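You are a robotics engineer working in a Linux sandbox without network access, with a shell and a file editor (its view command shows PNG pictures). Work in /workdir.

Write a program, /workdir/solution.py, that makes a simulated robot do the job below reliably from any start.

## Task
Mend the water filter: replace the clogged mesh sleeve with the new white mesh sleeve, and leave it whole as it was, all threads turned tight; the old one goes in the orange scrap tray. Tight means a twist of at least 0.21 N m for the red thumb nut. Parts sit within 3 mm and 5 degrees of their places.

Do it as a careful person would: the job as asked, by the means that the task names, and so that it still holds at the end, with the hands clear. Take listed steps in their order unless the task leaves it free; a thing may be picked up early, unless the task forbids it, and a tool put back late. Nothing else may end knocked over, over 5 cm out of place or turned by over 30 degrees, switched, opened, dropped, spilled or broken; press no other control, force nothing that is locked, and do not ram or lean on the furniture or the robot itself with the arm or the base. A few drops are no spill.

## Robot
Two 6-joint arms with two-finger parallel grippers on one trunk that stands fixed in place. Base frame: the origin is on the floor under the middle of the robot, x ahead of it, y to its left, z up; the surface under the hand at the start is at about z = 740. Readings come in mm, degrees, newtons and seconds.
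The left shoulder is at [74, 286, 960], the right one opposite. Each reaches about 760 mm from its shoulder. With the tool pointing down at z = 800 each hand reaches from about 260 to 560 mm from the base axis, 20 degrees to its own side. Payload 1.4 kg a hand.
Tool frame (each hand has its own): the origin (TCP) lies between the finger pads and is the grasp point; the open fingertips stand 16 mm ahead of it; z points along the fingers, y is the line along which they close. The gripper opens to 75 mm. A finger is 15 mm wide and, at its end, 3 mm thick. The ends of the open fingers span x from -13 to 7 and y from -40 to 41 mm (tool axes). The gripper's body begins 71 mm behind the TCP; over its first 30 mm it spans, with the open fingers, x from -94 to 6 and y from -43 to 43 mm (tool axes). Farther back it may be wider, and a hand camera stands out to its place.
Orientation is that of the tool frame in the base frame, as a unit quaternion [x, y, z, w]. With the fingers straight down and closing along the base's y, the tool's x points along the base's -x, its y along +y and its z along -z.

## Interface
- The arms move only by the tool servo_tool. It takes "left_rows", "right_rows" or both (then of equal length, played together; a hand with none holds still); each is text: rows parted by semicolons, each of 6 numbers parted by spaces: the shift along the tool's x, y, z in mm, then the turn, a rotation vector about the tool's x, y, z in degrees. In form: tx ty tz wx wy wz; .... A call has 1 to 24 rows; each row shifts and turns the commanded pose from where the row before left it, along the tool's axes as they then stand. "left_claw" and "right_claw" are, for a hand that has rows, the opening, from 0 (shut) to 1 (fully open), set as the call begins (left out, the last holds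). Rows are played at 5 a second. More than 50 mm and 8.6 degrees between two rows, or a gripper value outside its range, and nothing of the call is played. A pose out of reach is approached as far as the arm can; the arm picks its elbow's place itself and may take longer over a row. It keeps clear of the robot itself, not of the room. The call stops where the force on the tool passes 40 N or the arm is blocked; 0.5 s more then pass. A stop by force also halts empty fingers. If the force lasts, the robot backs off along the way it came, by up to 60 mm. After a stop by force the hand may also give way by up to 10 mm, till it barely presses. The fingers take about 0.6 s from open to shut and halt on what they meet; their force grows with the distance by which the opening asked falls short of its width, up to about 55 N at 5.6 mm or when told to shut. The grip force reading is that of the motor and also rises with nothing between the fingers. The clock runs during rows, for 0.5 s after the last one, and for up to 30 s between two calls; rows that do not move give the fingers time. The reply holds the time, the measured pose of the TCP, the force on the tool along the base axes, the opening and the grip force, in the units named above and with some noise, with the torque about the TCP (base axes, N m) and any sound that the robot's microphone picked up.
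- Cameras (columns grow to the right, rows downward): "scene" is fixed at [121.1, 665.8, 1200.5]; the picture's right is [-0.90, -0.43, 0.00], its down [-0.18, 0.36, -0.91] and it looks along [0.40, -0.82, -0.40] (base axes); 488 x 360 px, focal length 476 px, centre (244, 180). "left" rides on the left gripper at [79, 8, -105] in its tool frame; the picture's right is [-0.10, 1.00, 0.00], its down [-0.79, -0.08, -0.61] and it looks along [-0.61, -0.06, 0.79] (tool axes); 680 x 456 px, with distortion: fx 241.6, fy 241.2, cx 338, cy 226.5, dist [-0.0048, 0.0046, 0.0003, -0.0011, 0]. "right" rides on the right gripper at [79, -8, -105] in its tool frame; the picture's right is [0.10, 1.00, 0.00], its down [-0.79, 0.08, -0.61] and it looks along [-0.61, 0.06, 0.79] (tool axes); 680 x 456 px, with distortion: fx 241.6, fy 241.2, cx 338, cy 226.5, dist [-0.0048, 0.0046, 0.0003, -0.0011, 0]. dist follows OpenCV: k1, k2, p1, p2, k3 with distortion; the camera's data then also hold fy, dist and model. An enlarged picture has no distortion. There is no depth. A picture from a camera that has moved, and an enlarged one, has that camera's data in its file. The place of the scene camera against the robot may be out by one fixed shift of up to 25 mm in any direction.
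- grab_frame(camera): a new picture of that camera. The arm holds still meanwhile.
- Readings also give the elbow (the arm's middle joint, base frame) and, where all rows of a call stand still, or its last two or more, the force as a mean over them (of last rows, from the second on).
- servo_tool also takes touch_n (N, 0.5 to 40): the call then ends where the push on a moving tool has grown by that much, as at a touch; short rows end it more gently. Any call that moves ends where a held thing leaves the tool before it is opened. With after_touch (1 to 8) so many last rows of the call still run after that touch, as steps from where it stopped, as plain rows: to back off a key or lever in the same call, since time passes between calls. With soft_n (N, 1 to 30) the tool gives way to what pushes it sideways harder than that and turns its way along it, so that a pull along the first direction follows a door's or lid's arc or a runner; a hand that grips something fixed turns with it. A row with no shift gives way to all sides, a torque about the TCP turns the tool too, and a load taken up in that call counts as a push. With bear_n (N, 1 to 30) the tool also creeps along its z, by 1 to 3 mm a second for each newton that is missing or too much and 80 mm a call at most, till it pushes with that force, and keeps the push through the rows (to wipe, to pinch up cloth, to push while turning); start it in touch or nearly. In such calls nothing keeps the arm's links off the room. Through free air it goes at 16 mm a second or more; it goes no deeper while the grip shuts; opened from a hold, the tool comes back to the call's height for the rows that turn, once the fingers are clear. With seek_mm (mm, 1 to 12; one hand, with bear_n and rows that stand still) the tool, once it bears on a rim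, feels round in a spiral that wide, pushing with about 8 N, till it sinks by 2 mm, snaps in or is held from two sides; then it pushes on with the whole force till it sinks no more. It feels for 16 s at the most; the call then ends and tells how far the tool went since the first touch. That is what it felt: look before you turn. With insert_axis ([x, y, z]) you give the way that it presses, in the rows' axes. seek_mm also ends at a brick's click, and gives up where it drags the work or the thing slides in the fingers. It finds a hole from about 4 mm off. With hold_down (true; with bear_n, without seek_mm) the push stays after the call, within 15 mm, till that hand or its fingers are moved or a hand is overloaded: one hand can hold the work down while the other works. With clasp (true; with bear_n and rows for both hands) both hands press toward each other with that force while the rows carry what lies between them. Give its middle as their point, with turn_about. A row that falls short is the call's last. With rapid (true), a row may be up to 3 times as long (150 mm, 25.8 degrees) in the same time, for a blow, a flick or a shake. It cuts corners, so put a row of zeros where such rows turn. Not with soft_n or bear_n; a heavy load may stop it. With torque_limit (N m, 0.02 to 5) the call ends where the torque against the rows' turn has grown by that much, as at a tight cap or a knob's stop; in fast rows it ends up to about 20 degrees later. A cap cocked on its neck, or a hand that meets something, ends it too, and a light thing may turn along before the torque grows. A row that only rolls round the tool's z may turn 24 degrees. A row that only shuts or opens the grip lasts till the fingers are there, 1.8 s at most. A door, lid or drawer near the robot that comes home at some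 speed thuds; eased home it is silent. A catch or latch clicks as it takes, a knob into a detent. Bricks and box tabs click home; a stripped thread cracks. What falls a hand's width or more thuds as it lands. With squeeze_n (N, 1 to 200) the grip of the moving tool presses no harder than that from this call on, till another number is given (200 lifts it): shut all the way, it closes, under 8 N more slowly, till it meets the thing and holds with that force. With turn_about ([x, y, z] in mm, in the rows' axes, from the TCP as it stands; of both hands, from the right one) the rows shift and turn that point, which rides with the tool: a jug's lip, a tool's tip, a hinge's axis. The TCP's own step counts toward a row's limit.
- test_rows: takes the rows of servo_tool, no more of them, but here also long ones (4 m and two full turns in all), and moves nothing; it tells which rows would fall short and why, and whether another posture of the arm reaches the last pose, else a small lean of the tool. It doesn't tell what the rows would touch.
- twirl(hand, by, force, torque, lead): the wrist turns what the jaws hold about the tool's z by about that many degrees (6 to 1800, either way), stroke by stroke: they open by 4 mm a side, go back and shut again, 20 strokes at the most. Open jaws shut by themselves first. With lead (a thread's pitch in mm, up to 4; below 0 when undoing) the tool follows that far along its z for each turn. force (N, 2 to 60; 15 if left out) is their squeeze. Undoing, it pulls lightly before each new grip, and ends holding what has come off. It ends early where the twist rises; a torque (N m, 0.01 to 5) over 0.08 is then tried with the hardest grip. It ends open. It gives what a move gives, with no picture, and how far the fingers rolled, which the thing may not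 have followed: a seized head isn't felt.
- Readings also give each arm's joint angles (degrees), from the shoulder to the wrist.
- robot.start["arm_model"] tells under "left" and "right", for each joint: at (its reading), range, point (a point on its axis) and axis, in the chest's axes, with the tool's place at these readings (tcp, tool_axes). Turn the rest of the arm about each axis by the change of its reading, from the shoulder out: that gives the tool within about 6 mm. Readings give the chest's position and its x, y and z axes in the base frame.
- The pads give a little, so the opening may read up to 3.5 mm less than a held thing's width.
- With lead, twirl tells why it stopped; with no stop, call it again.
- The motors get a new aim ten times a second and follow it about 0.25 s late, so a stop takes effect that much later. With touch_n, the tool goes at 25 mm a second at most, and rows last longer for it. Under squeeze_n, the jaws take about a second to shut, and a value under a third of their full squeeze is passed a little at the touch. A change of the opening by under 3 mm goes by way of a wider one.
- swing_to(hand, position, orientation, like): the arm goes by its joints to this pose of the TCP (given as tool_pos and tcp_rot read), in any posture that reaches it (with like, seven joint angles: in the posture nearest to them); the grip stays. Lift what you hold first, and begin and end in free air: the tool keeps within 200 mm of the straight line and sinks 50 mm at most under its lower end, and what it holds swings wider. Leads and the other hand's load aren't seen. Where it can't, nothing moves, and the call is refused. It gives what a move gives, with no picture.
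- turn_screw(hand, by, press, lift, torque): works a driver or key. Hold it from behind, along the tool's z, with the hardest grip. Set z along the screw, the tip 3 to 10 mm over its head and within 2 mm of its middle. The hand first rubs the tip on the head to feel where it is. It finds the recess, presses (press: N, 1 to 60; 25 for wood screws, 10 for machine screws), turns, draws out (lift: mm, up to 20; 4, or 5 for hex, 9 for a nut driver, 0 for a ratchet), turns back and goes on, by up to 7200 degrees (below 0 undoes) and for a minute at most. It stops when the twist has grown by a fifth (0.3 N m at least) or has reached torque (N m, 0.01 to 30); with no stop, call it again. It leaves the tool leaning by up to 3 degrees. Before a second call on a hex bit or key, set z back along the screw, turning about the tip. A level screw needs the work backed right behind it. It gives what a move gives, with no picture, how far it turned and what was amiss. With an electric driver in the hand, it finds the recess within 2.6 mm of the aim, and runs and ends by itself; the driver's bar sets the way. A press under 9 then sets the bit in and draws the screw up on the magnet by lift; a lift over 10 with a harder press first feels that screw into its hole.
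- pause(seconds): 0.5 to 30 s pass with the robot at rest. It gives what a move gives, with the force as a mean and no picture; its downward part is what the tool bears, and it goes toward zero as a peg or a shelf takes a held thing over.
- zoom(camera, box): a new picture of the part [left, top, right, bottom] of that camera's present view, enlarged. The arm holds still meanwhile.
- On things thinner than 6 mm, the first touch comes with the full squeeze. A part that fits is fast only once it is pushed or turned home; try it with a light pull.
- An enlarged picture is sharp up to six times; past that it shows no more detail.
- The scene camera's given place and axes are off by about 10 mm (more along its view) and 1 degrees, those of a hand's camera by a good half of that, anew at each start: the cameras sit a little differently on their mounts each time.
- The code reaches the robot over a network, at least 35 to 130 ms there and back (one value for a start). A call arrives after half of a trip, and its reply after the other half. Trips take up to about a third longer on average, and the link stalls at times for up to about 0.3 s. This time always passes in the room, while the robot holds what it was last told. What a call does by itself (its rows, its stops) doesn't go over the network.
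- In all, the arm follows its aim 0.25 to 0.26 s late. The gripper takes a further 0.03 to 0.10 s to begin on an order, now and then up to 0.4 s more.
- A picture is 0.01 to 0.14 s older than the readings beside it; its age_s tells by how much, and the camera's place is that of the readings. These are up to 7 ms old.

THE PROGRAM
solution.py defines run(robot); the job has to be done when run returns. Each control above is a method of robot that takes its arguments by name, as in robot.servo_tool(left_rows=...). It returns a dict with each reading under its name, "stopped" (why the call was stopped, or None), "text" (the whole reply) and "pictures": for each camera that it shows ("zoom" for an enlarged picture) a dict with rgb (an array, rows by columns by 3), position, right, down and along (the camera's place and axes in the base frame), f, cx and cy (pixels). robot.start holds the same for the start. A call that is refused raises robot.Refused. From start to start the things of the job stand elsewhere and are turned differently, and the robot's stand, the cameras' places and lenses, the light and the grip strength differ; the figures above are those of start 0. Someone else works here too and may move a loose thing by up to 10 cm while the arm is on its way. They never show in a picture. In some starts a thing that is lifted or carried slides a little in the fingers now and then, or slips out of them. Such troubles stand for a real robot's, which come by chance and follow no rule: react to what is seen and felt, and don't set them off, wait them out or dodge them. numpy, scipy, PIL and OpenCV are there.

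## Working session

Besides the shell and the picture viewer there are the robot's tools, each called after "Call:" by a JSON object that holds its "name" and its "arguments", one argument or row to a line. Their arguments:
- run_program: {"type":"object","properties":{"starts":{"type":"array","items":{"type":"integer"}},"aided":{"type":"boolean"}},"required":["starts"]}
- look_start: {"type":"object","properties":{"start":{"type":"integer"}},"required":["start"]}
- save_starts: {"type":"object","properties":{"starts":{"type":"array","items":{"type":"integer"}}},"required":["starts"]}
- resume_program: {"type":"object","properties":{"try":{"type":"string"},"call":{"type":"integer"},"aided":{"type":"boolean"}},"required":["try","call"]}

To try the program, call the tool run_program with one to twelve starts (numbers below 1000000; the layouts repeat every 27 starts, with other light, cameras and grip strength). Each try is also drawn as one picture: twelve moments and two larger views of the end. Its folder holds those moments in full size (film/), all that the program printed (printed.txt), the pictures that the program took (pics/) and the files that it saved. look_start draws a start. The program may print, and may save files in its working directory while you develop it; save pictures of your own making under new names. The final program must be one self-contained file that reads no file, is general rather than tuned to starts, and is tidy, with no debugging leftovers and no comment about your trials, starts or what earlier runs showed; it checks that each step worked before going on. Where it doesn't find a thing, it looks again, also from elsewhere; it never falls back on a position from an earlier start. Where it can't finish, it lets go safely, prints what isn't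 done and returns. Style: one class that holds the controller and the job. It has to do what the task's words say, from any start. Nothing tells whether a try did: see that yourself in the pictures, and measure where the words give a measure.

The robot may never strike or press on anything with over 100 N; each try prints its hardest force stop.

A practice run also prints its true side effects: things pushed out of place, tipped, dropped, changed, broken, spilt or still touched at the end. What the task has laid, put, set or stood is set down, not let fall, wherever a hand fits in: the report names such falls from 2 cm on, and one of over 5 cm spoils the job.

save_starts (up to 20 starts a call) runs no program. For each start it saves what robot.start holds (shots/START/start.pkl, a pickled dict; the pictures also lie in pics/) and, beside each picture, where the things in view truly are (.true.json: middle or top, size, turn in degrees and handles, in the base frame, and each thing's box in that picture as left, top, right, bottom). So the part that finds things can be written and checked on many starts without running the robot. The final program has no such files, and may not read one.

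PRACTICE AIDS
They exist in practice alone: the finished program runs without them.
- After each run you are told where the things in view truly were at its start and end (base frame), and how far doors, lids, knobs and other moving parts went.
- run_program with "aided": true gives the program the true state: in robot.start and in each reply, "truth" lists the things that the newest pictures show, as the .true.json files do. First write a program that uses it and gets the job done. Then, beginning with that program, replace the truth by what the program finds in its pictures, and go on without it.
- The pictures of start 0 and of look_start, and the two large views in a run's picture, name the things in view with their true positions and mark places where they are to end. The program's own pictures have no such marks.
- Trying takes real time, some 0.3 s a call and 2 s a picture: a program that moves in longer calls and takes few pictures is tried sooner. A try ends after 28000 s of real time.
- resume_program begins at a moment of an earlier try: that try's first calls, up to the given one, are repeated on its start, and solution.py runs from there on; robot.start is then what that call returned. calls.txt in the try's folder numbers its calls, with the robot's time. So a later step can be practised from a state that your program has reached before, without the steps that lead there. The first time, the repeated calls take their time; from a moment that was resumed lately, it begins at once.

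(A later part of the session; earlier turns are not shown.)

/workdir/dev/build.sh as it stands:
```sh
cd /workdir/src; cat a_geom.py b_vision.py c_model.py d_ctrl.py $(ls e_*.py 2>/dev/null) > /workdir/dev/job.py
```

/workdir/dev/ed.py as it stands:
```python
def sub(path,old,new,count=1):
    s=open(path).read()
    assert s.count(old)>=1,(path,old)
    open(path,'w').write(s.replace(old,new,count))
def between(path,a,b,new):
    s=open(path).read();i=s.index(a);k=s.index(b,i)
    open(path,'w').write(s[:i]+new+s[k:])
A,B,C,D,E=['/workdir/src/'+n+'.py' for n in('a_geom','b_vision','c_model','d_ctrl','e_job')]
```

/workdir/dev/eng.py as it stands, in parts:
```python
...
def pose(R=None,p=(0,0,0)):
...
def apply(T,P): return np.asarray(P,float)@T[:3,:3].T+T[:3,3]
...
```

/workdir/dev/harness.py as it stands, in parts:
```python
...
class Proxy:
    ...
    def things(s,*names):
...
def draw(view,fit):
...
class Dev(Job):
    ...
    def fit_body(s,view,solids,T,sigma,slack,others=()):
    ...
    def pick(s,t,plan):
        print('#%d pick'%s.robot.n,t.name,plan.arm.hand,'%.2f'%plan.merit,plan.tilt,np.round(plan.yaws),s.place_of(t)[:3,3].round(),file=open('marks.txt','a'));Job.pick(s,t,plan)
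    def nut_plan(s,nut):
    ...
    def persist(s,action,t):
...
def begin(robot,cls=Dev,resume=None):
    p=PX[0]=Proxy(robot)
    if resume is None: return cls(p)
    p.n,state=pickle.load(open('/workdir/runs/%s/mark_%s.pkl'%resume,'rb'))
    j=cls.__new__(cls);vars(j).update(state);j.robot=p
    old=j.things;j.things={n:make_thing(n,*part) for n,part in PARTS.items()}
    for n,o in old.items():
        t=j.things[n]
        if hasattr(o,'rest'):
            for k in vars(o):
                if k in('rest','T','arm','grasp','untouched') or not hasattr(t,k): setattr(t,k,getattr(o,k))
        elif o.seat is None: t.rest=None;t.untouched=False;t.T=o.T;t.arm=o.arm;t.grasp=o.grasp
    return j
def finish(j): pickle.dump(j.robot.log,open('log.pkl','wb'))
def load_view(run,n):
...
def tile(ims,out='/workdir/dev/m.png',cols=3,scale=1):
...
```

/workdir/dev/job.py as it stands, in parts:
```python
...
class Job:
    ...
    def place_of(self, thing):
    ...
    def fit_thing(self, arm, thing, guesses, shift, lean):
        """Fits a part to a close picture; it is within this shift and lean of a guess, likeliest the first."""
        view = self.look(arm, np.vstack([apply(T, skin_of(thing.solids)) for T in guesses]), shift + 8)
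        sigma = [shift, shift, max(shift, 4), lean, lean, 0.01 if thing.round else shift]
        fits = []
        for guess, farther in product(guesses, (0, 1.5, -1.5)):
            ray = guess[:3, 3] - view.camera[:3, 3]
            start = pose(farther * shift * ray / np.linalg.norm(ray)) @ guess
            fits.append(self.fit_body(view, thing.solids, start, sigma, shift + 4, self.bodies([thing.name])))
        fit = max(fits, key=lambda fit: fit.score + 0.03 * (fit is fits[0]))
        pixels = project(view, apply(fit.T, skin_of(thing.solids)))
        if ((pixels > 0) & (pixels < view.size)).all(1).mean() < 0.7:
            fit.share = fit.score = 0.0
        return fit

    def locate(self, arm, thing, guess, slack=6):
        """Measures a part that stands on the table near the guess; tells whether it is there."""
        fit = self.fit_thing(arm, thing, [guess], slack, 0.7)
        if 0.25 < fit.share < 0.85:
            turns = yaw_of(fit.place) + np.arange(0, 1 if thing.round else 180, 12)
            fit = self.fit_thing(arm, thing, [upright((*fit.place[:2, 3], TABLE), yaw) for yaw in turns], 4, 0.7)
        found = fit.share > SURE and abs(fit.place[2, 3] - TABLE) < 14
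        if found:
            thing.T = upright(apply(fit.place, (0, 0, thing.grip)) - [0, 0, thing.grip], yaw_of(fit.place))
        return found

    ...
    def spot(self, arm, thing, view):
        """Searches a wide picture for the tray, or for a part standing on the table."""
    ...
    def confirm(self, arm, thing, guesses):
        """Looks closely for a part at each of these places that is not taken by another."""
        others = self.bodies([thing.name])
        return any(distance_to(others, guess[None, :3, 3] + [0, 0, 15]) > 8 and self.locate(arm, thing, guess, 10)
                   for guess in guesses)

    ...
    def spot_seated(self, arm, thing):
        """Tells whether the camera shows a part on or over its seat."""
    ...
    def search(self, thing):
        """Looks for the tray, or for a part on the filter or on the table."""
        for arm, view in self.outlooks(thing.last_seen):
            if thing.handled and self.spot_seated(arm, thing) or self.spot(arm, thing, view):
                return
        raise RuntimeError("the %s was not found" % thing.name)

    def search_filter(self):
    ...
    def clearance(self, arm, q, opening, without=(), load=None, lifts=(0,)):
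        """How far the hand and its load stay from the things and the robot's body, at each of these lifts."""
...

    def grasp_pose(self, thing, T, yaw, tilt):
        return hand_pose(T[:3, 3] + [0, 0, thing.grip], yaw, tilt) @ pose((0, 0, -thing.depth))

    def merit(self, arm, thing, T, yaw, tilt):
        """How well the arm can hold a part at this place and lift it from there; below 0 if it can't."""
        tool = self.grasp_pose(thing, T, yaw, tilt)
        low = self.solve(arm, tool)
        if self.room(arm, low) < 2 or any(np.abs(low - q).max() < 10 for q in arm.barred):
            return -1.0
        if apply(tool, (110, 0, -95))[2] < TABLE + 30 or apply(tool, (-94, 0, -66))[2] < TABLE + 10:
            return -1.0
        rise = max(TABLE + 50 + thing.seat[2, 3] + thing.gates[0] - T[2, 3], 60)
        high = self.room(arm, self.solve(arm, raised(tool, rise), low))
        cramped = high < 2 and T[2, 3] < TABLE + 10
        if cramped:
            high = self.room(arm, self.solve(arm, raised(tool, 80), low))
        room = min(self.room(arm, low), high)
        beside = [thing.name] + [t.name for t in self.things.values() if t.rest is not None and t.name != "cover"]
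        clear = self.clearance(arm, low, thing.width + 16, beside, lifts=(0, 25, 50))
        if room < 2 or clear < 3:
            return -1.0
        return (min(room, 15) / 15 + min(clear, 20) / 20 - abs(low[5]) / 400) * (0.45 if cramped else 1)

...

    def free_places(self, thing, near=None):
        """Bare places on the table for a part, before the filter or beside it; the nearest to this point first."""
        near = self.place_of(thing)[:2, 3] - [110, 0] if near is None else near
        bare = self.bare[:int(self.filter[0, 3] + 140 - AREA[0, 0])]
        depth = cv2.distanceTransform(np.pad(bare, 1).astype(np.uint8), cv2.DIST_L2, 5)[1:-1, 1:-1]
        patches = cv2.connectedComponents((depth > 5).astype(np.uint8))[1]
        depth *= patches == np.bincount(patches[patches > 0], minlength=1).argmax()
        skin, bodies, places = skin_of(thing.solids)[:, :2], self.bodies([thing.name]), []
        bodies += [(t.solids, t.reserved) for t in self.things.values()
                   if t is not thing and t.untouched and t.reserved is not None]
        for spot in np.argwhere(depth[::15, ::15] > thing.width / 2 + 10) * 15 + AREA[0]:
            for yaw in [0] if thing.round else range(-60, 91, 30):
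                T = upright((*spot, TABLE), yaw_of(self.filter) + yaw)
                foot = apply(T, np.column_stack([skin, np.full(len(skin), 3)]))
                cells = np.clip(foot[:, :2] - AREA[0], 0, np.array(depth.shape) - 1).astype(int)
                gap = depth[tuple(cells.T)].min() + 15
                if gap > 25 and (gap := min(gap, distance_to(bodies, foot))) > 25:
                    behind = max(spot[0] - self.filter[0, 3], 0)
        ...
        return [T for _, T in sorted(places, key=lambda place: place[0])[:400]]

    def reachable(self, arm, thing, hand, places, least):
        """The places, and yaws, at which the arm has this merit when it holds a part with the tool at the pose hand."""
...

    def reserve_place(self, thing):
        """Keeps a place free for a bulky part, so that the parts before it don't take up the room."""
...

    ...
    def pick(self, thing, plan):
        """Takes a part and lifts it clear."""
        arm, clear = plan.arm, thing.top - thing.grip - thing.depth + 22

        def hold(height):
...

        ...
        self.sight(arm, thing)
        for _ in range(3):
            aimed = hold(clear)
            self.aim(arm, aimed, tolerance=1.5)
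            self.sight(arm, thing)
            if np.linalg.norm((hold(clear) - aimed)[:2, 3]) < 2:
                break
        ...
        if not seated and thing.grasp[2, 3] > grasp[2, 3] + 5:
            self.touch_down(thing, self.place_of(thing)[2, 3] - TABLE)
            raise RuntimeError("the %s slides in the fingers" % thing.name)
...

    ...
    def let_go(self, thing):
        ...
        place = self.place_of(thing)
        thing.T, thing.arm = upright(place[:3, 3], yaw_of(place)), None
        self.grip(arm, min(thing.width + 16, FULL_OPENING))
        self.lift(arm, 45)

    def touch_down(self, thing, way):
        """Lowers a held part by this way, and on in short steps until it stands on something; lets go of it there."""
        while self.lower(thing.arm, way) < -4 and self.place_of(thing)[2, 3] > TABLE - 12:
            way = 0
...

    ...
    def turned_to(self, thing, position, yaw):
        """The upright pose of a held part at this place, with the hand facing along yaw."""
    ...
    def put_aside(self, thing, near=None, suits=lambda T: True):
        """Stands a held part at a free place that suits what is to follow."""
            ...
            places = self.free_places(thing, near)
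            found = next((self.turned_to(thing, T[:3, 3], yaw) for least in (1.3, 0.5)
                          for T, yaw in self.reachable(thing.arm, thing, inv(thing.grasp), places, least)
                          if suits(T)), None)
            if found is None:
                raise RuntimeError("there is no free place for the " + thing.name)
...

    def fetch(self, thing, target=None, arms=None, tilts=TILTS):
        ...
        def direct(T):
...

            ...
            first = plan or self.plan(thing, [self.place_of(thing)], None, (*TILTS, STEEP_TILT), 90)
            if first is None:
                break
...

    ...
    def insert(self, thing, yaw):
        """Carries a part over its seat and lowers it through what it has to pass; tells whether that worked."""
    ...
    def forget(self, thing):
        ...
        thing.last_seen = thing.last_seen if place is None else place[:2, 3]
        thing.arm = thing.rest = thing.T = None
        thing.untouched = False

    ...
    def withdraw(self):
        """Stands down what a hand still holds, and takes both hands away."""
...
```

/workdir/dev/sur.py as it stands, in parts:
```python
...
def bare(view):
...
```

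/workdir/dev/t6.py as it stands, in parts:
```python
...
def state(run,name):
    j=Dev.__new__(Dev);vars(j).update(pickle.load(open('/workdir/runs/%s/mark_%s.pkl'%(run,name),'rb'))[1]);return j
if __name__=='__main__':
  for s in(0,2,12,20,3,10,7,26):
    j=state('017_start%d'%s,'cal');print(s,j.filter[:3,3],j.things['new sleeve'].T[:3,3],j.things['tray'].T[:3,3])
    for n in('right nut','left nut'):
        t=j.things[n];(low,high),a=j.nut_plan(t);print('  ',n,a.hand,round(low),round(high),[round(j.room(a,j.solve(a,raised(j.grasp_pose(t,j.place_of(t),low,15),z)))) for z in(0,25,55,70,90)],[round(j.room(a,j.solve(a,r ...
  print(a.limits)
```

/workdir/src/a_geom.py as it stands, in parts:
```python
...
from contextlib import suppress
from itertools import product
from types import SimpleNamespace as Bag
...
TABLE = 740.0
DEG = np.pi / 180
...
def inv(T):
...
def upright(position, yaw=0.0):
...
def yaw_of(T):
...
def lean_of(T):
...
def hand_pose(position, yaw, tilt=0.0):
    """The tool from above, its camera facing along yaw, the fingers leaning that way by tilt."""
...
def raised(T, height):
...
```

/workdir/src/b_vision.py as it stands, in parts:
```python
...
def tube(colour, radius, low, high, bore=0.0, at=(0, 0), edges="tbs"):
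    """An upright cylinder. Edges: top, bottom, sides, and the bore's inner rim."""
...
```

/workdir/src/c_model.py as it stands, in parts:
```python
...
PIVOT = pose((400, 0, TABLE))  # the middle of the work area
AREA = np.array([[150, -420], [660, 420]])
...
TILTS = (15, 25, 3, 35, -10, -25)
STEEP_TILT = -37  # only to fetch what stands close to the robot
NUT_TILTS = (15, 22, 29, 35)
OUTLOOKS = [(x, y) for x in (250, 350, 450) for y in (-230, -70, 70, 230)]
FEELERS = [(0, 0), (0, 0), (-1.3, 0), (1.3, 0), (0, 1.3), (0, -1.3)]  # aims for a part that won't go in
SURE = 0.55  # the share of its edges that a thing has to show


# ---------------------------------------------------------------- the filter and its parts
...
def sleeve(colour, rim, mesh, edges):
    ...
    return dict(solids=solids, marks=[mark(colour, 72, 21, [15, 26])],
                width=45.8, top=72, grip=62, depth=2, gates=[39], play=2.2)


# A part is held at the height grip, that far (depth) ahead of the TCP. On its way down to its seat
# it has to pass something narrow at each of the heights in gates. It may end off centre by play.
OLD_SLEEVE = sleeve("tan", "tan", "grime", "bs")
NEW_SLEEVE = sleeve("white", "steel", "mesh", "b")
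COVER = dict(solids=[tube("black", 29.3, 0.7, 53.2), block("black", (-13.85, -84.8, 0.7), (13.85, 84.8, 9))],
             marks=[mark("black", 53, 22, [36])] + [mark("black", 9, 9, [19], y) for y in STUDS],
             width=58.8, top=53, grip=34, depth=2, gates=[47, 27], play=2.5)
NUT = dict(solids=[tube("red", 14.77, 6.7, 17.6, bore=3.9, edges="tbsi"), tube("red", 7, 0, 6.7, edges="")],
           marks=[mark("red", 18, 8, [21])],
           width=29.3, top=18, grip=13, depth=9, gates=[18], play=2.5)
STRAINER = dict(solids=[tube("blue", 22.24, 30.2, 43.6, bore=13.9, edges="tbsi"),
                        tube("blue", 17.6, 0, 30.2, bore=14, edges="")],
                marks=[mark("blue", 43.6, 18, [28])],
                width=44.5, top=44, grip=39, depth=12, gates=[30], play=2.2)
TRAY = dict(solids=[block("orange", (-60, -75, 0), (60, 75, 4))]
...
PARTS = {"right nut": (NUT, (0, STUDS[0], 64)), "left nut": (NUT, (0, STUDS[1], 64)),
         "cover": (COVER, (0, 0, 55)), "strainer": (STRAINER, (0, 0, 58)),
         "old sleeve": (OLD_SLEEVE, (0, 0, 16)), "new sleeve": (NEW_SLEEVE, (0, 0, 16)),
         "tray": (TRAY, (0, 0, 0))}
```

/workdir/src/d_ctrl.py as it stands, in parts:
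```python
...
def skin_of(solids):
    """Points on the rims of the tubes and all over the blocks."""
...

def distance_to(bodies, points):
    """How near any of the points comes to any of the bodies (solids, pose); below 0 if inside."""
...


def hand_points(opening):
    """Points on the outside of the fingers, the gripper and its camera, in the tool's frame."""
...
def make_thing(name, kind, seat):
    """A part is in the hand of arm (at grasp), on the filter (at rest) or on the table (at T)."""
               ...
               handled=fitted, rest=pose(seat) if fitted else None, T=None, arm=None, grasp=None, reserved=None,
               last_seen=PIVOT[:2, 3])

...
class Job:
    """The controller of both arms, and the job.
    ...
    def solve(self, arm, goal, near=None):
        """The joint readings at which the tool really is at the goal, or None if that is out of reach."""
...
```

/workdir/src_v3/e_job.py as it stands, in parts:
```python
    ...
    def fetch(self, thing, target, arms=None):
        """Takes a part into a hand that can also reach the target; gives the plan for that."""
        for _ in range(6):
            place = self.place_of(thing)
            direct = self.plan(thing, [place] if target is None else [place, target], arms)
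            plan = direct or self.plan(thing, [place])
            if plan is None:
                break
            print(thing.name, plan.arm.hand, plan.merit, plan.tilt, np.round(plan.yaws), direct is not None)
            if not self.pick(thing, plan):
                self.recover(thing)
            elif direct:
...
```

View /workdir/dev/m.png

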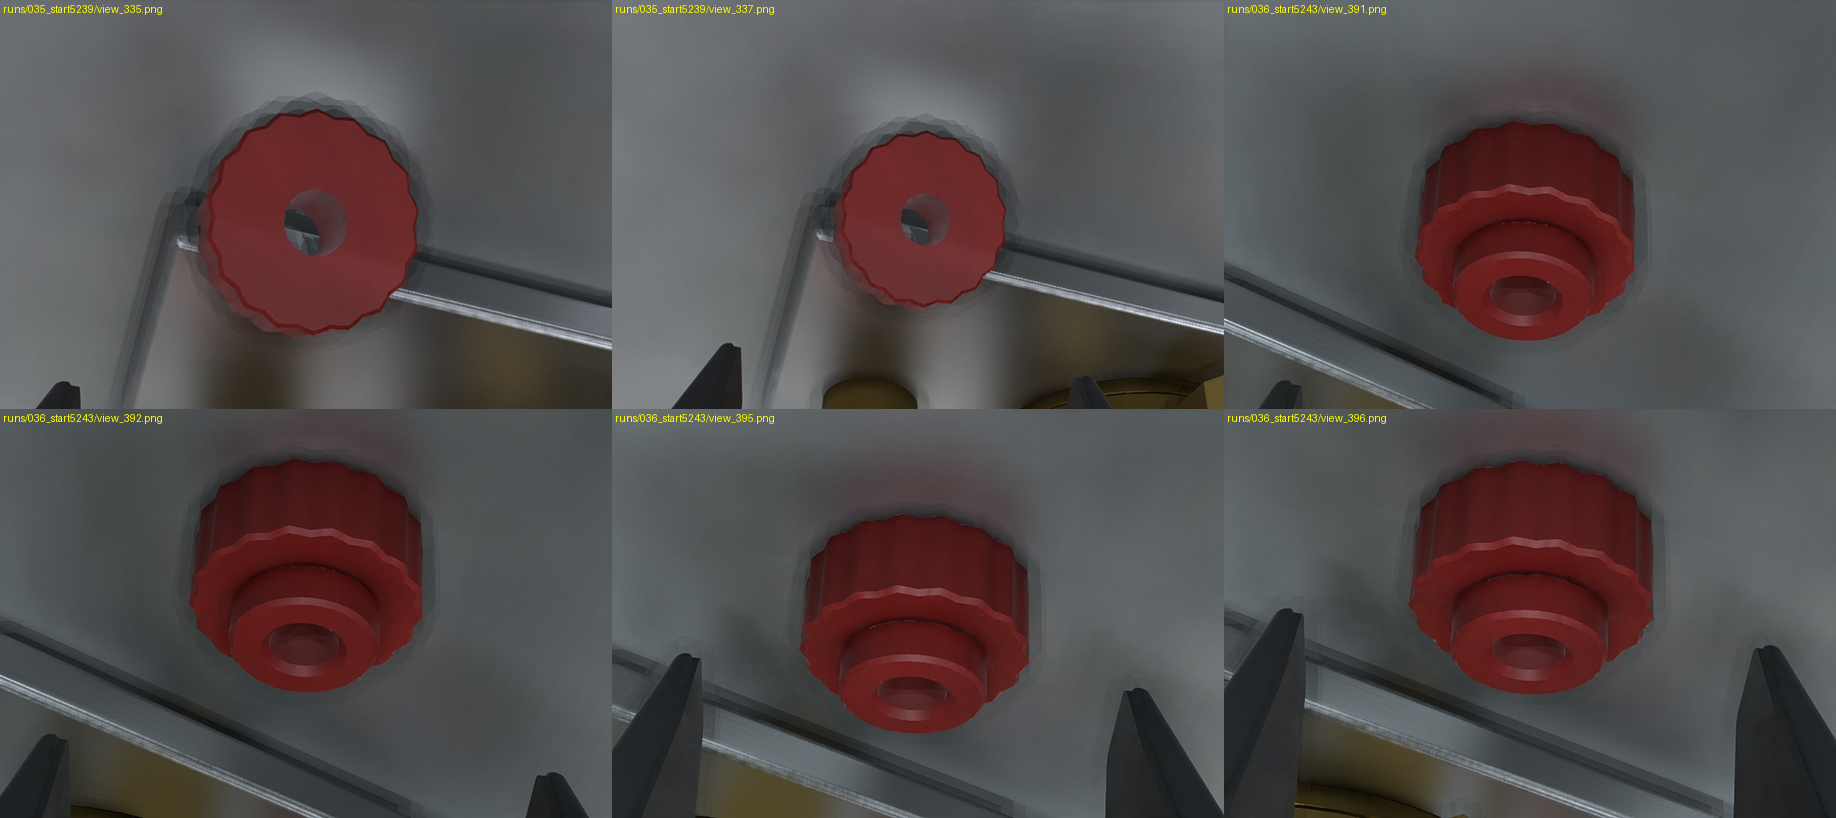

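```bash
cd /workdir; export OMP_NUM_THREADS=1; PYTHONPATH=dev python3 - <<'EOF'
from ed import *
sub(A,"from itertools import product","from itertools import chain, product")
sub(C,'''STEEP_TILT = -37  # only to fetch what stands close to the robot
''','''STEEP = 37  # the hand's greatest tilt, for what has tipped over or stands close to the robot
''')
sub(C,'''SURE = 0.55  # the share of its edges that a thing has to show
''','''SURE = 0.55  # the share of its edges that a thing has to show
TIPPED = 14  # the lean from which a part no longer counts as standing
''')
sub(C,"width=45.8, top=72, grip=62, depth=2, gates=[39], play=2.2)","width=45.8, top=72, grip=62, depth=2, gates=[39], play=2.2, leans=[90])")
sub(C,'''It may end off centre by play.
''','''It may end off centre by play.
# After a fall it may come to rest at one of the leans.
''')
sub(C,"gates=[47, 27], play=2.5)","gates=[47, 27], play=2.5, leans=[90])")
sub(C,'''tube("red", 7, 0, 6.7, edges="")]''','''tube("red", 8.8, 0.3, 6.7)]''')
sub(C,"gates=[18], play=2.5)","gates=[18], play=2.5, leans=[28, 52, 90, 140, 180])")
sub(C,'''tube("blue", 17.6, 0, 30.2, bore=14, edges="")]''','''tube("blue", 17.6, 0, 30.2, bore=14, edges="bs")]''')
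sub(C,"gates=[30], play=2.2)","gates=[30], play=2.2, leans=[81, 180])")

sub(D,'''def distance_to(bodies, points):''','''def bottom_of(thing, T):
    return apply(T, thing.skin)[:, 2].min()


def grounded(thing, T):
    """The same pose of a part, raised or lowered until it rests on the table."""
    return raised(T, TABLE - bottom_of(thing, T))


def tumbles(thing, T):
    """The poses in which a part may lie with its middle over the same spot."""
    middle = np.array([0, 0, thing.top / 2])
    return [grounded(thing, upright(apply(T, middle), yaw) @ pose(turn=(0, lean, 0)) @ pose(-middle))
            for lean in thing.leans for yaw in np.linspace(0, 360, int(1 + 17 * np.sin(lean * DEG)), False)]


def grasp_point(thing, T):
    """Where a part at this pose is held: at its grip, but so high that the fingertips clear the table."""
    return np.maximum(apply(T, (0, 0, thing.grip)), [-np.inf, -np.inf, bottom_of(thing, T) + 11])


def grasp_pose(thing, T, yaw, tilt):
    return hand_pose(grasp_point(thing, T), yaw, tilt) @ pose((0, 0, -thing.depth))


def distance_to(bodies, points):''')
sub(D,'''               last_seen=PIVOT[:2, 3])''','''               last_seen=PIVOT[:2, 3], fallen=False, skin=skin_of(kind["solids"]))''')
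s=open(E).read()
s=s.replace('skin_of(thing.solids)','thing.skin').replace('self.grasp_pose(','grasp_pose(')
open(E,'w').write(s)
between(E,'    def grasp_pose(self, thing, T, yaw, tilt):','    def merit(','')
sub(E,'''    def locate(self, arm, thing, guess, slack=6):
        """Measures a part that stands on the table near the guess; tells whether it is there."""
''','''    def fit_fallen(self, arm, thing, guess, slack):
        """Fits a part that may have come to rest any way up."""
        fit = self.fit_thing(arm, thing, [guess] + tumbles(thing, guess), slack + 6, 10)
        if fit.share > 0.3:
            standing = upright((*apply(fit.place, (0, 0, thing.top / 2))[:2], TABLE), yaw_of(fit.place))
            fit = self.fit_thing(arm, thing, [standing, fit.place] + tumbles(thing, fit.place), 4, 10)
        return fit

    def locate(self, arm, thing, guess, slack=6):
        """Measures a part that is on the table near the guess; tells whether it is there."""
        if thing.fallen:
            fit = self.fit_fallen(arm, thing, guess, slack)
            if fit.score > 2.4 * SURE and abs(bottom_of(thing, fit.place) - TABLE) < 16:
                guess = fit.place
                if lean_of(guess) > TIPPED:
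                    thing.T = guess
                    return True
            guess = upright((*guess[:2, 3], TABLE), yaw_of(guess))
''')
sub(E,"found = fit.share > SURE and abs(fit.place[2, 3] - TABLE) < 14","found = fit.share > SURE and abs(fit.place[2, 3] - TABLE - 1) < 15")
sub(E,"guess[None, :3, 3] + [0, 0, 15]) > 8","guess[None, :3, 3] + [0, 0, 22]) > 8")
sub(E,'''            if thing.handled and self.spot_seated(arm, thing) or self.spot(arm, thing, view):
                return
''','''            if thing.handled and self.spot_seated(arm, thing) or self.spot(arm, thing, view):
                return
            thing.fallen = True
''')
between(E,"        rise = max(TABLE + 50","        if room < 2 or clear < 3:",'''        height = bottom_of(thing, T) - TABLE
        rise = max(50 + thing.seat[2, 3] + thing.gates[0] - height, 60)
        high = self.room(arm, self.solve(arm, raised(tool, rise), low))
        cramped = high < 2 and height < 10
        if cramped:
            high = self.room(arm, self.solve(arm, raised(tool, 80), low))
        room = min(self.room(arm, low), high)
        beside = [t.name for t in self.things.values() if height >= 10 and t.rest is not None and t.name != "cover"]
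        clear = self.clearance(arm, low, thing.width + 16, [thing.name] + beside, lifts=(0, 25, 50))
''')
sub(E,'''    def free_places(self, thing, near=None):''','''    def steep_merit(self, arm, thing, T, yaw, tilt):
        """The merit of a hold for which the hand may lean far, and so needs bare table under its low side."""
        points = hand_points(0)
        points = apply(grasp_pose(thing, T, yaw, tilt), points[points[:, 2] < -60])
        cells = np.clip(points[points[:, 2] < TABLE + 45, :2], AREA[0], AREA[1] - 1).astype(int) - AREA[0]
        return self.merit(arm, thing, T, yaw, tilt) if self.bare[tuple(cells.T)].all() else -1.0

    def righting_plan(self, thing):
        """How to hold a part that has tipped over, so that a change of the hand's tilt turns it towards upright."""
        lean, heading = lean_of(thing.T), np.arctan2(thing.T[1, 2], thing.T[0, 2]) / DEG
        turns, plans = range(0, 360, 20) if lean > 180 - TIPPED else [0], []
        for arm, side, tilt, turn in product(self.arms.values(), (1, -1), np.linspace(-STEEP, STEEP, 9), turns):
            yaw = heading + turn + 90 * (1 + side)
            merit = self.steep_merit(arm, thing, thing.T, yaw, side * tilt)
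            if merit > 0:
                plans.append(Bag(merit=merit - abs(tilt - lean / 2) / 8, arm=arm, tilt=side * tilt, yaws=[yaw]))
        return max(plans, key=lambda plan: plan.merit, default=None)

    def free_places(self, thing, near=None):''')
sub(E,'''    def reserve_place(self, thing):''','''    def standing_poses(self, thing, places, suits):
        """The poses in which a held part can be stood upright at those of the places that suit."""
        for least in (1.3, 0.5) if thing.grasp[2, 2] < 0 else ():
            for T, yaw in self.reachable(thing.arm, thing, inv(thing.grasp), places, least):
                if suits(T):
                    yield self.turned_to(thing, T[:3, 3], yaw)

    def leaning_poses(self, thing, places):
        """The poses nearest to upright in which a part held askew can be left, and be taken again to turn it on."""
        tilt = np.clip(np.arctan2(-thing.grasp[0, 2], -thing.grasp[2, 2]) / DEG, -STEEP, STEEP)
        for least, place, yaw in product((1.0, 0.3), places[::3], range(-180, 180, 15)):
            T = grounded(thing, grasp_pose(thing, place, yaw, tilt) @ thing.grasp)
            if all(self.steep_merit(thing.arm, thing, T, yaw, side * tilt) > least for side in (1, -1)):
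                yield T

    def reserve_place(self, thing):''')
sub(E,'''        arm, clear = plan.arm, thing.top - thing.grip - thing.depth + 22
''','''        arm, planned = plan.arm, self.place_of(thing)
        clear = apply(planned, thing.skin)[:, 2].max() - grasp_point(thing, planned)[2] - thing.depth + 22
''')
sub(E,'''        for _ in range(3):
            aimed = hold(clear)
''','''        for _ in range(3):
            if lean_of(inv(planned) @ self.place_of(thing)) > TIPPED:
                raise RuntimeError("the %s lies otherwise than it seemed" % thing.name)
            aimed = hold(clear)
''')
sub(E,"self.touch_down(thing, self.place_of(thing)[2, 3] - TABLE)","self.touch_down(thing, bottom_of(thing, self.place_of(thing)) - TABLE)")
sub(E,'''        thing.T, thing.arm = upright(place[:3, 3], yaw_of(place)), None
''','''        thing.fallen, thing.arm = lean_of(place) > TIPPED, None
        thing.T = place if thing.fallen else upright(place[:3, 3], yaw_of(place))
''')
sub(E,"and self.place_of(thing)[2, 3] > TABLE - 12:","and bottom_of(thing, self.place_of(thing)) > TABLE - 12:")
between(E,"            found = next((self.turned_to(thing, T[:3, 3], yaw) for least","            if found is None:",'''            found = next(chain(self.standing_poses(thing, places, suits), self.leaning_poses(thing, places)), None)
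''')
between(E,'''        for _ in range(3):
            if thing.arm:
                self.put_aside(thing, np.array([310, 0]), direct)''',"            if first is None:",'''        for _ in range(6):
            if thing.arm:
                self.put_aside(thing, np.array([310, 0]), direct)
            if lean_of(self.place_of(thing)) > TIPPED:
                plan, first = None, self.righting_plan(thing)
            else:
                plan = direct(self.place_of(thing))
                first = plan or self.plan(thing, [self.place_of(thing)], None, (*TILTS, -STEEP), 90)
''')
sub(E,'''        lean, heading = lean_of(thing.T), np.arctan2(thing.T[1, 2], thing.T[0, 2]) / DEG
''','''        T = self.place_of(thing)
        lean, heading = lean_of(T), np.arctan2(T[1, 2], T[0, 2]) / DEG
''')
sub(E,"self.steep_merit(arm, thing, thing.T, yaw, side * tilt)","self.steep_merit(arm, thing, T, yaw, side * tilt)")
sub(E,'''        thing.arm = thing.rest = thing.T = None
''','''        thing.fallen |= thing.arm is not None
        thing.arm = thing.rest = thing.T = None
''')
EOF
bash dev/build.sh; awk 'length>120' src/*.py; grep -n STEEP_TILT src/*.py; cd dev
python3 - <<'EOF'
from ed import *
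sub('/workdir/dev/t6.py',"'rb'))[1]);return j","""'rb'))[1])
    for n,t in j.things.items():
        new=make_thing(n,*PARTS[n])
        for k,v in vars(new).items():
            if k in('solids','skin','marks','leans') or not hasattr(t,k): setattr(t,k,v)
    return j""")
sub('/workdir/dev/harness.py',"if k in('rest','T','arm','grasp','untouched') or","if k in('rest','T','arm','grasp','untouched','fallen','handled','reserved','last_seen') or")
EOF
cat > t33.py <<'EOF'
from t6 import *
ims=[]
def test(run,mark,n,name,xy,slack=6,yaw=0):
    j=state(run,mark);v=load_view(run,n);j.filter=v.filter;j.look=lambda *a,**k:v;t=j.things[name];t.arm=None;t.T=None
    fits=[]
    def fb(*a):
        f=Job.fit_body(j,*a);fits.append(f);return f
    j.fit_body=fb
    t0=time.time();f=Job.fit_fallen(j,None,t,upright((*xy,TABLE),yaw),slack)
    other=max((g for g in fits if lean_of(inv(g.place)@f.place)>25),key=lambda g:g.score)
    print(run,n,name,'%.2f %.2f'%(f.share,f.score),apply(f.place,(0,0,t.top/2)),'bottom %.1f lean %.0f head %.0f'%(bottom_of(t,f.place),lean_of(f.place),np.arctan2(f.place[1,2],f.place[0,2])/DEG),'| next %.2f lean %.0f bottom %.1f'%(other.score,lean_of(other.place),bottom_of(t,other.place)),'%.1fs'%(time.time()-t0),flush=True);ims.append(draw(v,f))
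    return j,t,f
if __name__=='__main__':
    for n in(151,335):
        j,t,f=test('035_start5239','s8',n,'left nut',(377,-33));t.T=f.place;p=j.righting_plan(t);print(p and (p.merit,p.arm.hand,p.tilt,p.yaws))
    for n in(100,391):
        j,t,f=test('036_start5243','s9',n,'right nut',(342,-123));t.T=f.place;t0=time.time();p=j.righting_plan(t);print(p and (p.merit,p.arm.hand,p.tilt,p.yaws),time.time()-t0)
    test('036_start5245','s1',94,'right nut',(267,-138))
    tile(ims+[np.dstack([j.bare*np.uint8(255)]*3)[:456,80:760]],cols=3,scale=.9)
EOF
python3 t33.py
```

```text
035_start5239 151 left nut 0.95 1.82 [380.16 -34.17 749.49] bottom 736.1 lean 55 head 179 | next 1.64 lean 32 bottom 747.0 11.7s
None
035_start5239 335 left nut 0.89 1.68 [380.81 -32.74 752.71] bottom 739.5 lean 54 head 177 | next 1.43 lean 39 bottom 738.0 20.1s
None
036_start5243 100 right nut 0.96 1.81 [ 342.5  -123.31  745.41] bottom 736.6 lean 179 head 128 | next 1.81 lean 1 bottom 732.3 13.7s
(np.float64(-5.280502666024323), 'right', np.float64(-37.0), [np.float64(148.04130751552452)]) 1.4053013324737549
036_start5243 391 right nut 0.93 1.78 [ 343.28 -122.81  748.48] bottom 739.7 lean 179 head 168 | next 1.50 lean 1 bottom 733.2 19.3s
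(np.float64(-4.898375784685462), 'left', np.float64(-37.0), [np.float64(188.21482031930168)]) 1.439713716506958
036_start5245 94 right nut 0.92 1.67 [ 268.02 -137.73  745.63] bottom 736.4 lean 3 head -11 | next 1.44 lean 179 bottom 745.0 12.8s
```

View /workdir/dev/m.png

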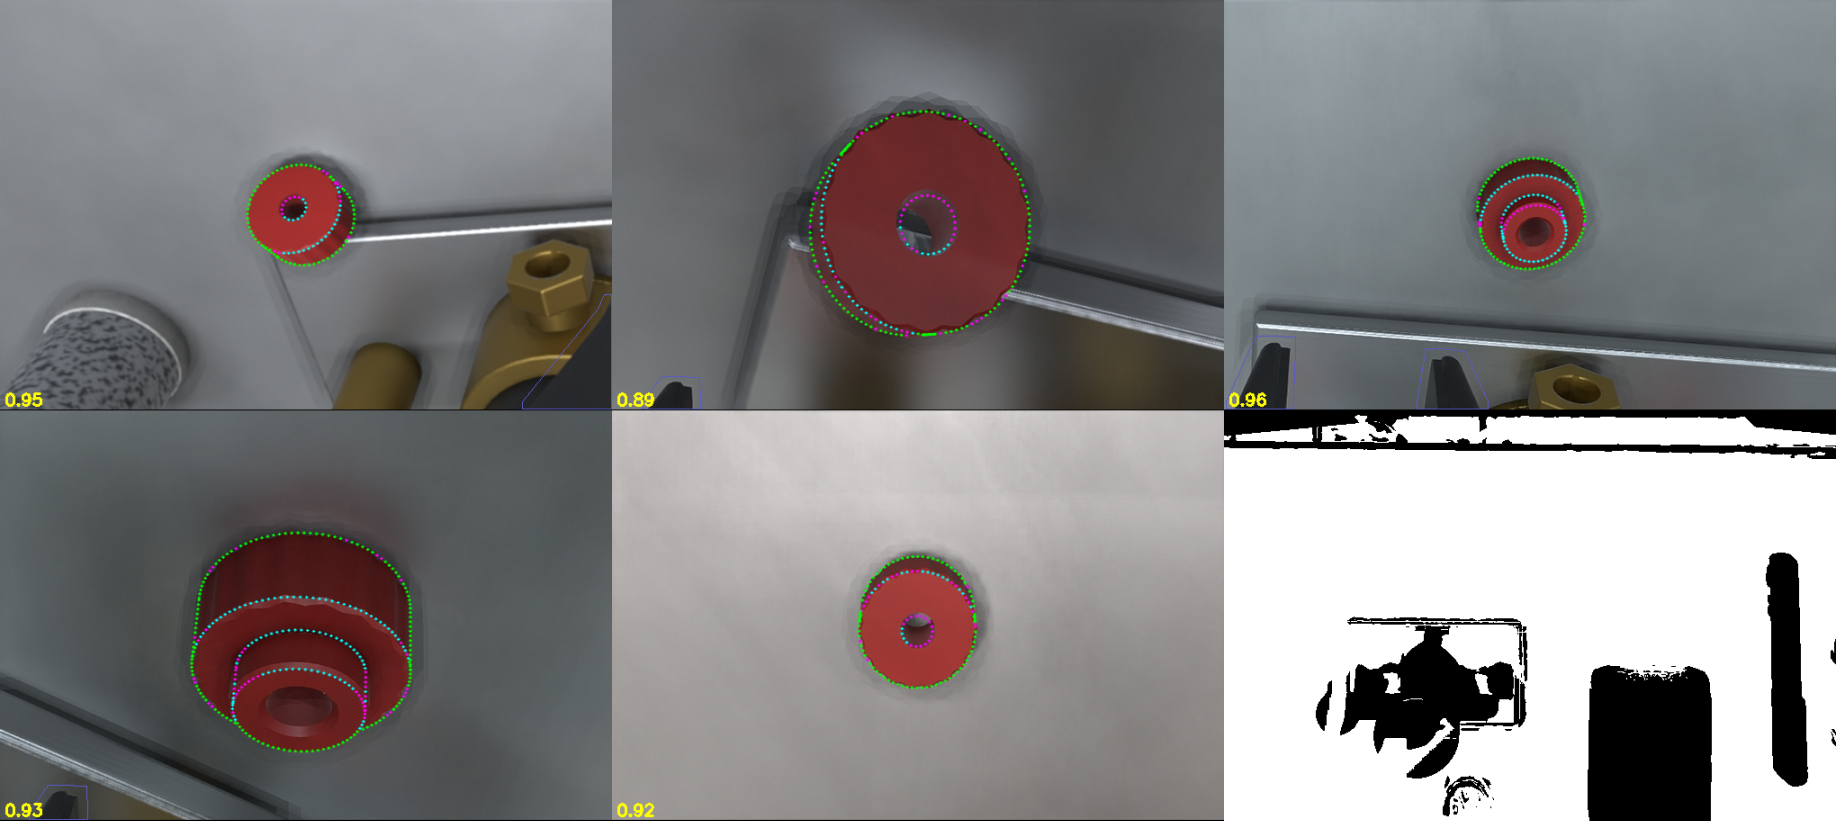

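```bash
cd /workdir; export OMP_NUM_THREADS=1; PYTHONPATH=dev python3 - <<'EOF'
from ed import *
sub(E,"product(guesses, (0, 1.5, -1.5)):","product(guesses, (0, 1.5, -1.5) if len(guesses) < 16 else [0]):")
EOF
bash dev/build.sh; cd dev; cat > t34.py <<'EOF'
from t33 import *
j,t,f=test('035_start5239','s8',335,'left nut',(377,-33));t.T=T=f.place;print(j.filter[:3,3],grasp_point(t,T))
for arm in j.arms.values():
  for yaw,s in((-3,1),(177,-1)):
    for tilt in(0,9,18,28,37):
        tool=grasp_pose(t,T,yaw,s*tilt);q=j.solve(arm,tool)
        print(arm.hand,yaw,s*tilt,round(j.room(arm,q)),q is not None and round(j.clearance(arm,q,t.width+16,[t.name],lifts=(0,25,50)),1),round(j.merit(arm,t,T,yaw,s*tilt),2),round(j.steep_merit(arm,t,T,yaw,s*tilt),2))
EOF
python3 t34.py
```

```text
035_start5239 335 left nut 0.89 1.68 [380.81 -32.74 752.71] bottom 739.5 lean 54 head 177 | next 1.43 lean 39 bottom 738.0 6.2s
[446.72  42.73 741.3 ] [377.6  -32.55 755.09]
left -3 0 38 -2.2 -1.0 -1.0
left -3 9 50 -1.0 -1.0 -1.0
left -3 18 61 2.9 -1.0 -1.0
left -3 28 68 2.5 -1.0 -1.0
left -3 37 60 3.0 -1.0 -1.0
left 177 0 -14 5.3 -1.0 -1.0
left 177 -9 -12 4.5 -1.0 -1.0
left 177 -18 -10 3.8 -1.0 -1.0
left 177 -28 -8 3.3 -1.0 -1.0
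left 177 -37 -8 3.4 -1.0 -1.0
right -3 0 39 -2.2 -1.0 -1.0
right -3 9 51 -1.0 -1.0 -1.0
right -3 18 62 2.9 -1.0 -1.0
right -3 28 66 2.5 -1.0 -1.0
right -3 37 58 3.0 -1.0 -1.0
right 177 0 -13 5.3 -1.0 -1.0
right 177 -9 -11 4.5 -1.0 -1.0
right 177 -18 -9 3.8 -1.0 -1.0
right 177 -28 -7 3.3 -1.0 -1.0
right 177 -37 -7 3.4 -1.0 -1.0
```

```bash
cd /workdir; export OMP_NUM_THREADS=1; PYTHONPATH=dev python3 - <<'EOF'
from ed import *
sub(E,"[thing.name] + beside, lifts=(0, 25, 50))","[thing.name] + beside, lifts=(6 * thing.fallen, 25, 50))")
EOF
bash dev/build.sh; awk 'length>120' src/*.py; cat > solution.py <<'EOF'
import sys,traceback,os; sys.path.insert(0,'/workdir/dev')
from harness import *
def run(robot):
    run,mark,name=('035_start5239','s8','left nut') if '5239' in os.getcwd() else ('036_start5243','s9','right nut')
    j=begin(robot,resume=(run,mark))
    try:
        t=j.things[name];t.fallen=True
        j.persist(j.screw_on,t)
        j.withdraw();j.mark('done')
    except Exception as e: print(repr(e),traceback.format_exc()[-600:])
    finally: finish(j);print(open('marks.txt').read())
EOF
```

```text
(no output)
```

Call:
{"name": "resume_program", "arguments": {
  "try": "035_start5239",
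  "call": 329
}}

```text
start 5239: the program ran to its end; ended at 909 s after 118 calls; force stops 0; side effects: none; picture: runs/037_start5239/film.png
truly, at the start (base frame, mm): 
truly, at the end (base frame, mm): 
The left nut is not where it should be; looking for it.
#406 wiggle left nut 13.7 7.4
MARK s9 329 t 606.9
#329 left nut left 15 -136 84 2
#329 pick left nut left 1.19 15 [14.] [377. -33. 741.]
MARK lost338 338 t 614.0
#347 left nut left 15 -136 84 1
#347 pick left nut right 0.22 37.0 [63.] [370.  40. 756.]
#373 pick left nut left 2.20 15 [-54.] [311. -41. 739.]
#434 twists at 0.00 [0.3  0.44 0.44] True
#443 left nut sits True [-0.43 -0.    0.73] lean 1.4 yaw -0.0
MARK done 447 t 908.7
```

Call:
{"name": "resume_program", "arguments": {
  "try": "036_start5243",
  "call": 386
}}

```text
start 5243: the program ran to its end; ended at 950 s after 94 calls; force stops 0; side effects: none; picture: runs/038_start5243/film.png
truly, at the start (base frame, mm): 
truly, at the end (base frame, mm): 
The right nut is not where it should be; looking for it.
#435 wiggle right nut 13.9 8.1
MARK s10 386 t 746.5
#386 right nut right 15 -92 133 3
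#386 pick right nut right 1.19 15 [92.] [ 342. -123.  731.]
MARK lost394 394 t 755.6
#405 right nut right 15 -91 134 4
#405 pick right nut right 2.13 15 [55.] [ 313. -181.  739.]
#463 twists at 0.05 [0.27 0.44 0.51] True
#476 right nut sits True [-0.21  0.3   0.11] lean 0.8 yaw -0.0
MARK done 480 t 950.3
```

```bash
cd /workdir; ls -la --time-style=full-iso runs/037_start5239 | sort -k7 | sed -n '2,4p;$p'; ls -la --time-style=full-iso runs/038_start5243 | sort -k7 | sed -n '2,4p;$p'; nproc; uptime; cd dev; python3 lg2.py 037_start5239 338 385 | cut -c1-170; R=../runs/037_start5239; python3 mont.py m.png 4 0.72 $(ls $R/view_3[567]?.png | head -12)
```

```text
-rw-r--r--   1 agent agent    9252 1970-01-01 00:00:00.000000000 +0000 calls.txt
-rw-r--r--   1 agent agent 1399621 1970-01-01 00:00:00.000000000 +0000 film.png
-rw-r--r--   1 agent agent     494 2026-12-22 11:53:52.135299878 +0000 solution.py
drwxr-xr-x 199 agent agent    4096 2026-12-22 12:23:19.531750821 +0000 ..
-rw-r--r--   1 agent agent   10032 1970-01-01 00:00:00.000000000 +0000 calls.txt
-rw-r--r--   1 agent agent 1307019 1970-01-01 00:00:00.000000000 +0000 film.png
drwxr-xr-x 199 agent agent    4096 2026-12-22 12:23:19.531750821 +0000 ..
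drwxr-xr-x   4 agent agent   20480 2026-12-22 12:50:54.859820640 +0000 .
2
 12:51:26 up  1:20,  0 users,  load average: 0.06, 0.02, 0.00
    338 right nut 0.00 lean 0.0 d [ 13.5 -13.9  12.7] at [390.2 -47.1 752.7] yaw 0.0
339 626.2 servo l 2 0.92 [364.3, -29.5, 804.2] F [-0.2, -0.5, 1.3] op 69.1 0.1 
340 627.5 servo l 4 None [365.9, -30.2, 848.1] F [-0.7, 0.1, -3.6] op 69.1 0.0 
341 629.8 servo l 8 None [328.8, -27.3, 955.8] F [-2.6, 1.9, -0.9] op 69.1 0.0 
342 630.6 swing l 1 None [328.8, -27.3, 955.8] F [-2.1, 2.7, -1.9] op 69.1 0.0 
    343 look
    344 filter 0.81 lean 0.4 d [-1.5 -0.7 -0.8] at [445.3  42.  740.5] yaw -1.8
    345 right nut 0.06 lean 1.2 d [-5.6 -4.5 -5.7] at [442.2 107.7 806.8] yaw -1.8
    346 right nut 0.90 lean 88.8 d [-0.7  0.6  2.6] at [369.8  39.4 757.3] yaw -118.4
    347 right nut 0.93 lean 88.6 d [-0.3  0.5  1.7] at [369.9  39.7 756.5] yaw -118.4
348 643.2 servo l 22 None [253.2, 419.2, 998.2] F [0.9, 0.6, 1.1] op 69.1 0.1 
349 648.0 servo r 20 0.71 [357.5, 42.9, 853.4] F [-0.1, -0.5, 0.8] op 53.2 0.2 
350 648.7 swing r 1 None [357.8, 42.6, 852.1] F [-1.3, 0.3, 0.4] op 53.2 0.1 
351 649.9 servo r 3 None [354.0, 40.4, 819.6] F [0.1, 0.2, 1.3] op 53.2 0.0 
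    352 right nut 0.91 lean 90.2 d [-0.3  5.1 -0.1] at [372.4  42.5 754.7] yaw 49.4
    353 right nut 0.89 lean 90.3 d [-0.1  0.   0.6] at [372.5  42.4 755.4] yaw 61.0
354 658.5 servo r 7 None [355.5, 43.4, 791.4] F [-0.6, 0.2, 0.5] op 53.2 0.1 
    355 right nut 0.87 lean 93.9 d [-0.6 -0.4  0.7] at [372.  42. 756.] yaw 62.6
    356 right nut 0.85 lean 94.0 d [0.3 0.1 0.3] at [372.3  42.1 756.3] yaw 62.6
357 667.9 servo r 7 None [353.2, 42.9, 765.6] F [-1.5, -0.9, 1.2] op 52.9 0.2 
358 669.3 servo r 4 0.0 [354.4, 42.5, 765.5] F [-1.3, -0.7, -0.5] op 28.7 51.0 
359 670.9 servo r 5 None [356.6, 44.5, 779.9] F [0.5, 0.4, -1.6] op 28.7 51.0 
    360 right nut 0.88 lean 94.3 d [-3.8 -2.   1.1] at [372.6  46.1 770.5] yaw 61.3
361 703.3 servo r 9 None [355.7, 40.9, 930.0] F [-0.2, -0.5, -1.1] op 28.7 50.2 
362 708.0 servo r 20 None [308.5, -25.6, 930.4] F [0.5, -2.5, -0.4] op 28.7 51.1 
363 708.7 swing r 1 None [308.5, -25.6, 930.3] F [-0.7, -1.5, 0.0] op 28.7 51.2 
    364 right nut 0.89 lean 20.8 d [ 0.  -0.1  0.3] at [313.7 -39.7 905.3] yaw -59.4
    365 look
366 714.1 servo r 21 None [305.6, -27.0, 773.1] F [-0.1, -3.0, 1.5] op 28.7 51.4 
367 715.9 servo r 6 None [306.6, -24.8, 767.3] F [-1.0, -2.6, 2.1] op 28.7 50.6 
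368 716.9 servo r 2 None [306.7, -24.7, 767.7] F [-0.6, -1.9, 0.9] op 28.7 50.8 
369 718.1 servo r 2 0.6 [306.9, -24.3, 767.8] F [-0.3, -2.1, -0.1] op 45.8 0.1 
370 719.9 servo r 6 None [307.2, -25.2, 809.3] F [0.4, 0.5, -1.8] op 45.8 0.0 
    371 right nut 1.00 lean 179.5 d [-1.6  3.2  6.4] at [311.1 -41.1 764. ] yaw 180.0
    372 right nut 0.88 lean 12.0 d [ 0.  -0.2 -0.1] at [308.1 -42.9 741.1] yaw 0.9
    373 right nut 0.91 lean 0.0 d [ 2.9  1.5 -0.5] at [311.  -41.3 739.5] yaw 0.9
374 730.5 servo r 11 None [311.5, -18.6, 941.0] F [0.5, 2.4, -0.3] op 45.8 0.0 
375 735.9 servo r 24 None [281.3, -388.0, 989.8] F [2.7, -0.6, 1.6] op 45.8 0.1 
376 736.7 servo r 1 None [280.9, -389.2, 989.7] F [1.7, -0.2, 0.9] op 45.8 0.0 
377 741.5 servo l 20 0.71 [303.6, -37.9, 847.1] F [-0.5, 1.0, 1.1] op 53.0 0.0 
378 742.2 swing l 1 None [303.7, -37.9, 847.2] F [-1.4, 1.4, -0.7] op 53.0 0.0 
379 743.6 servo l 4 None [300.6, -37.4, 805.6] F [-0.8, 0.1, 0.4] op 53.0 0.1 
    380 right nut 0.87 lean 2.3 d [ 5.9 -2.  -2.8] at [312.7 -43.3 741. ] yaw 0.1
    381 right nut 0.84 lean 1.9 d [-0.1  0.1  1.7] at [312.9 -43.2 741.7] yaw 0.1
    382 right nut 0.85 lean 0.1 d [-2.   3.9  8.6] at [313.8 -43.8 741.4] yaw 0.1
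383 752.7 servo l 7 None [302.5, -37.8, 780.7] F [-0.3, 2.0, 1.0] op 53.0 0.1 
384 754.7 servo l 7 None [305.6, -39.8, 785.5] F [0.6, -0.7, 0.2] op 53.0 0.0 
    385 right nut 0.86 lean 3.3 d [ 3.3  0.5 -2.8] at [312.9 -43.3 741.1] yaw 0.2
```

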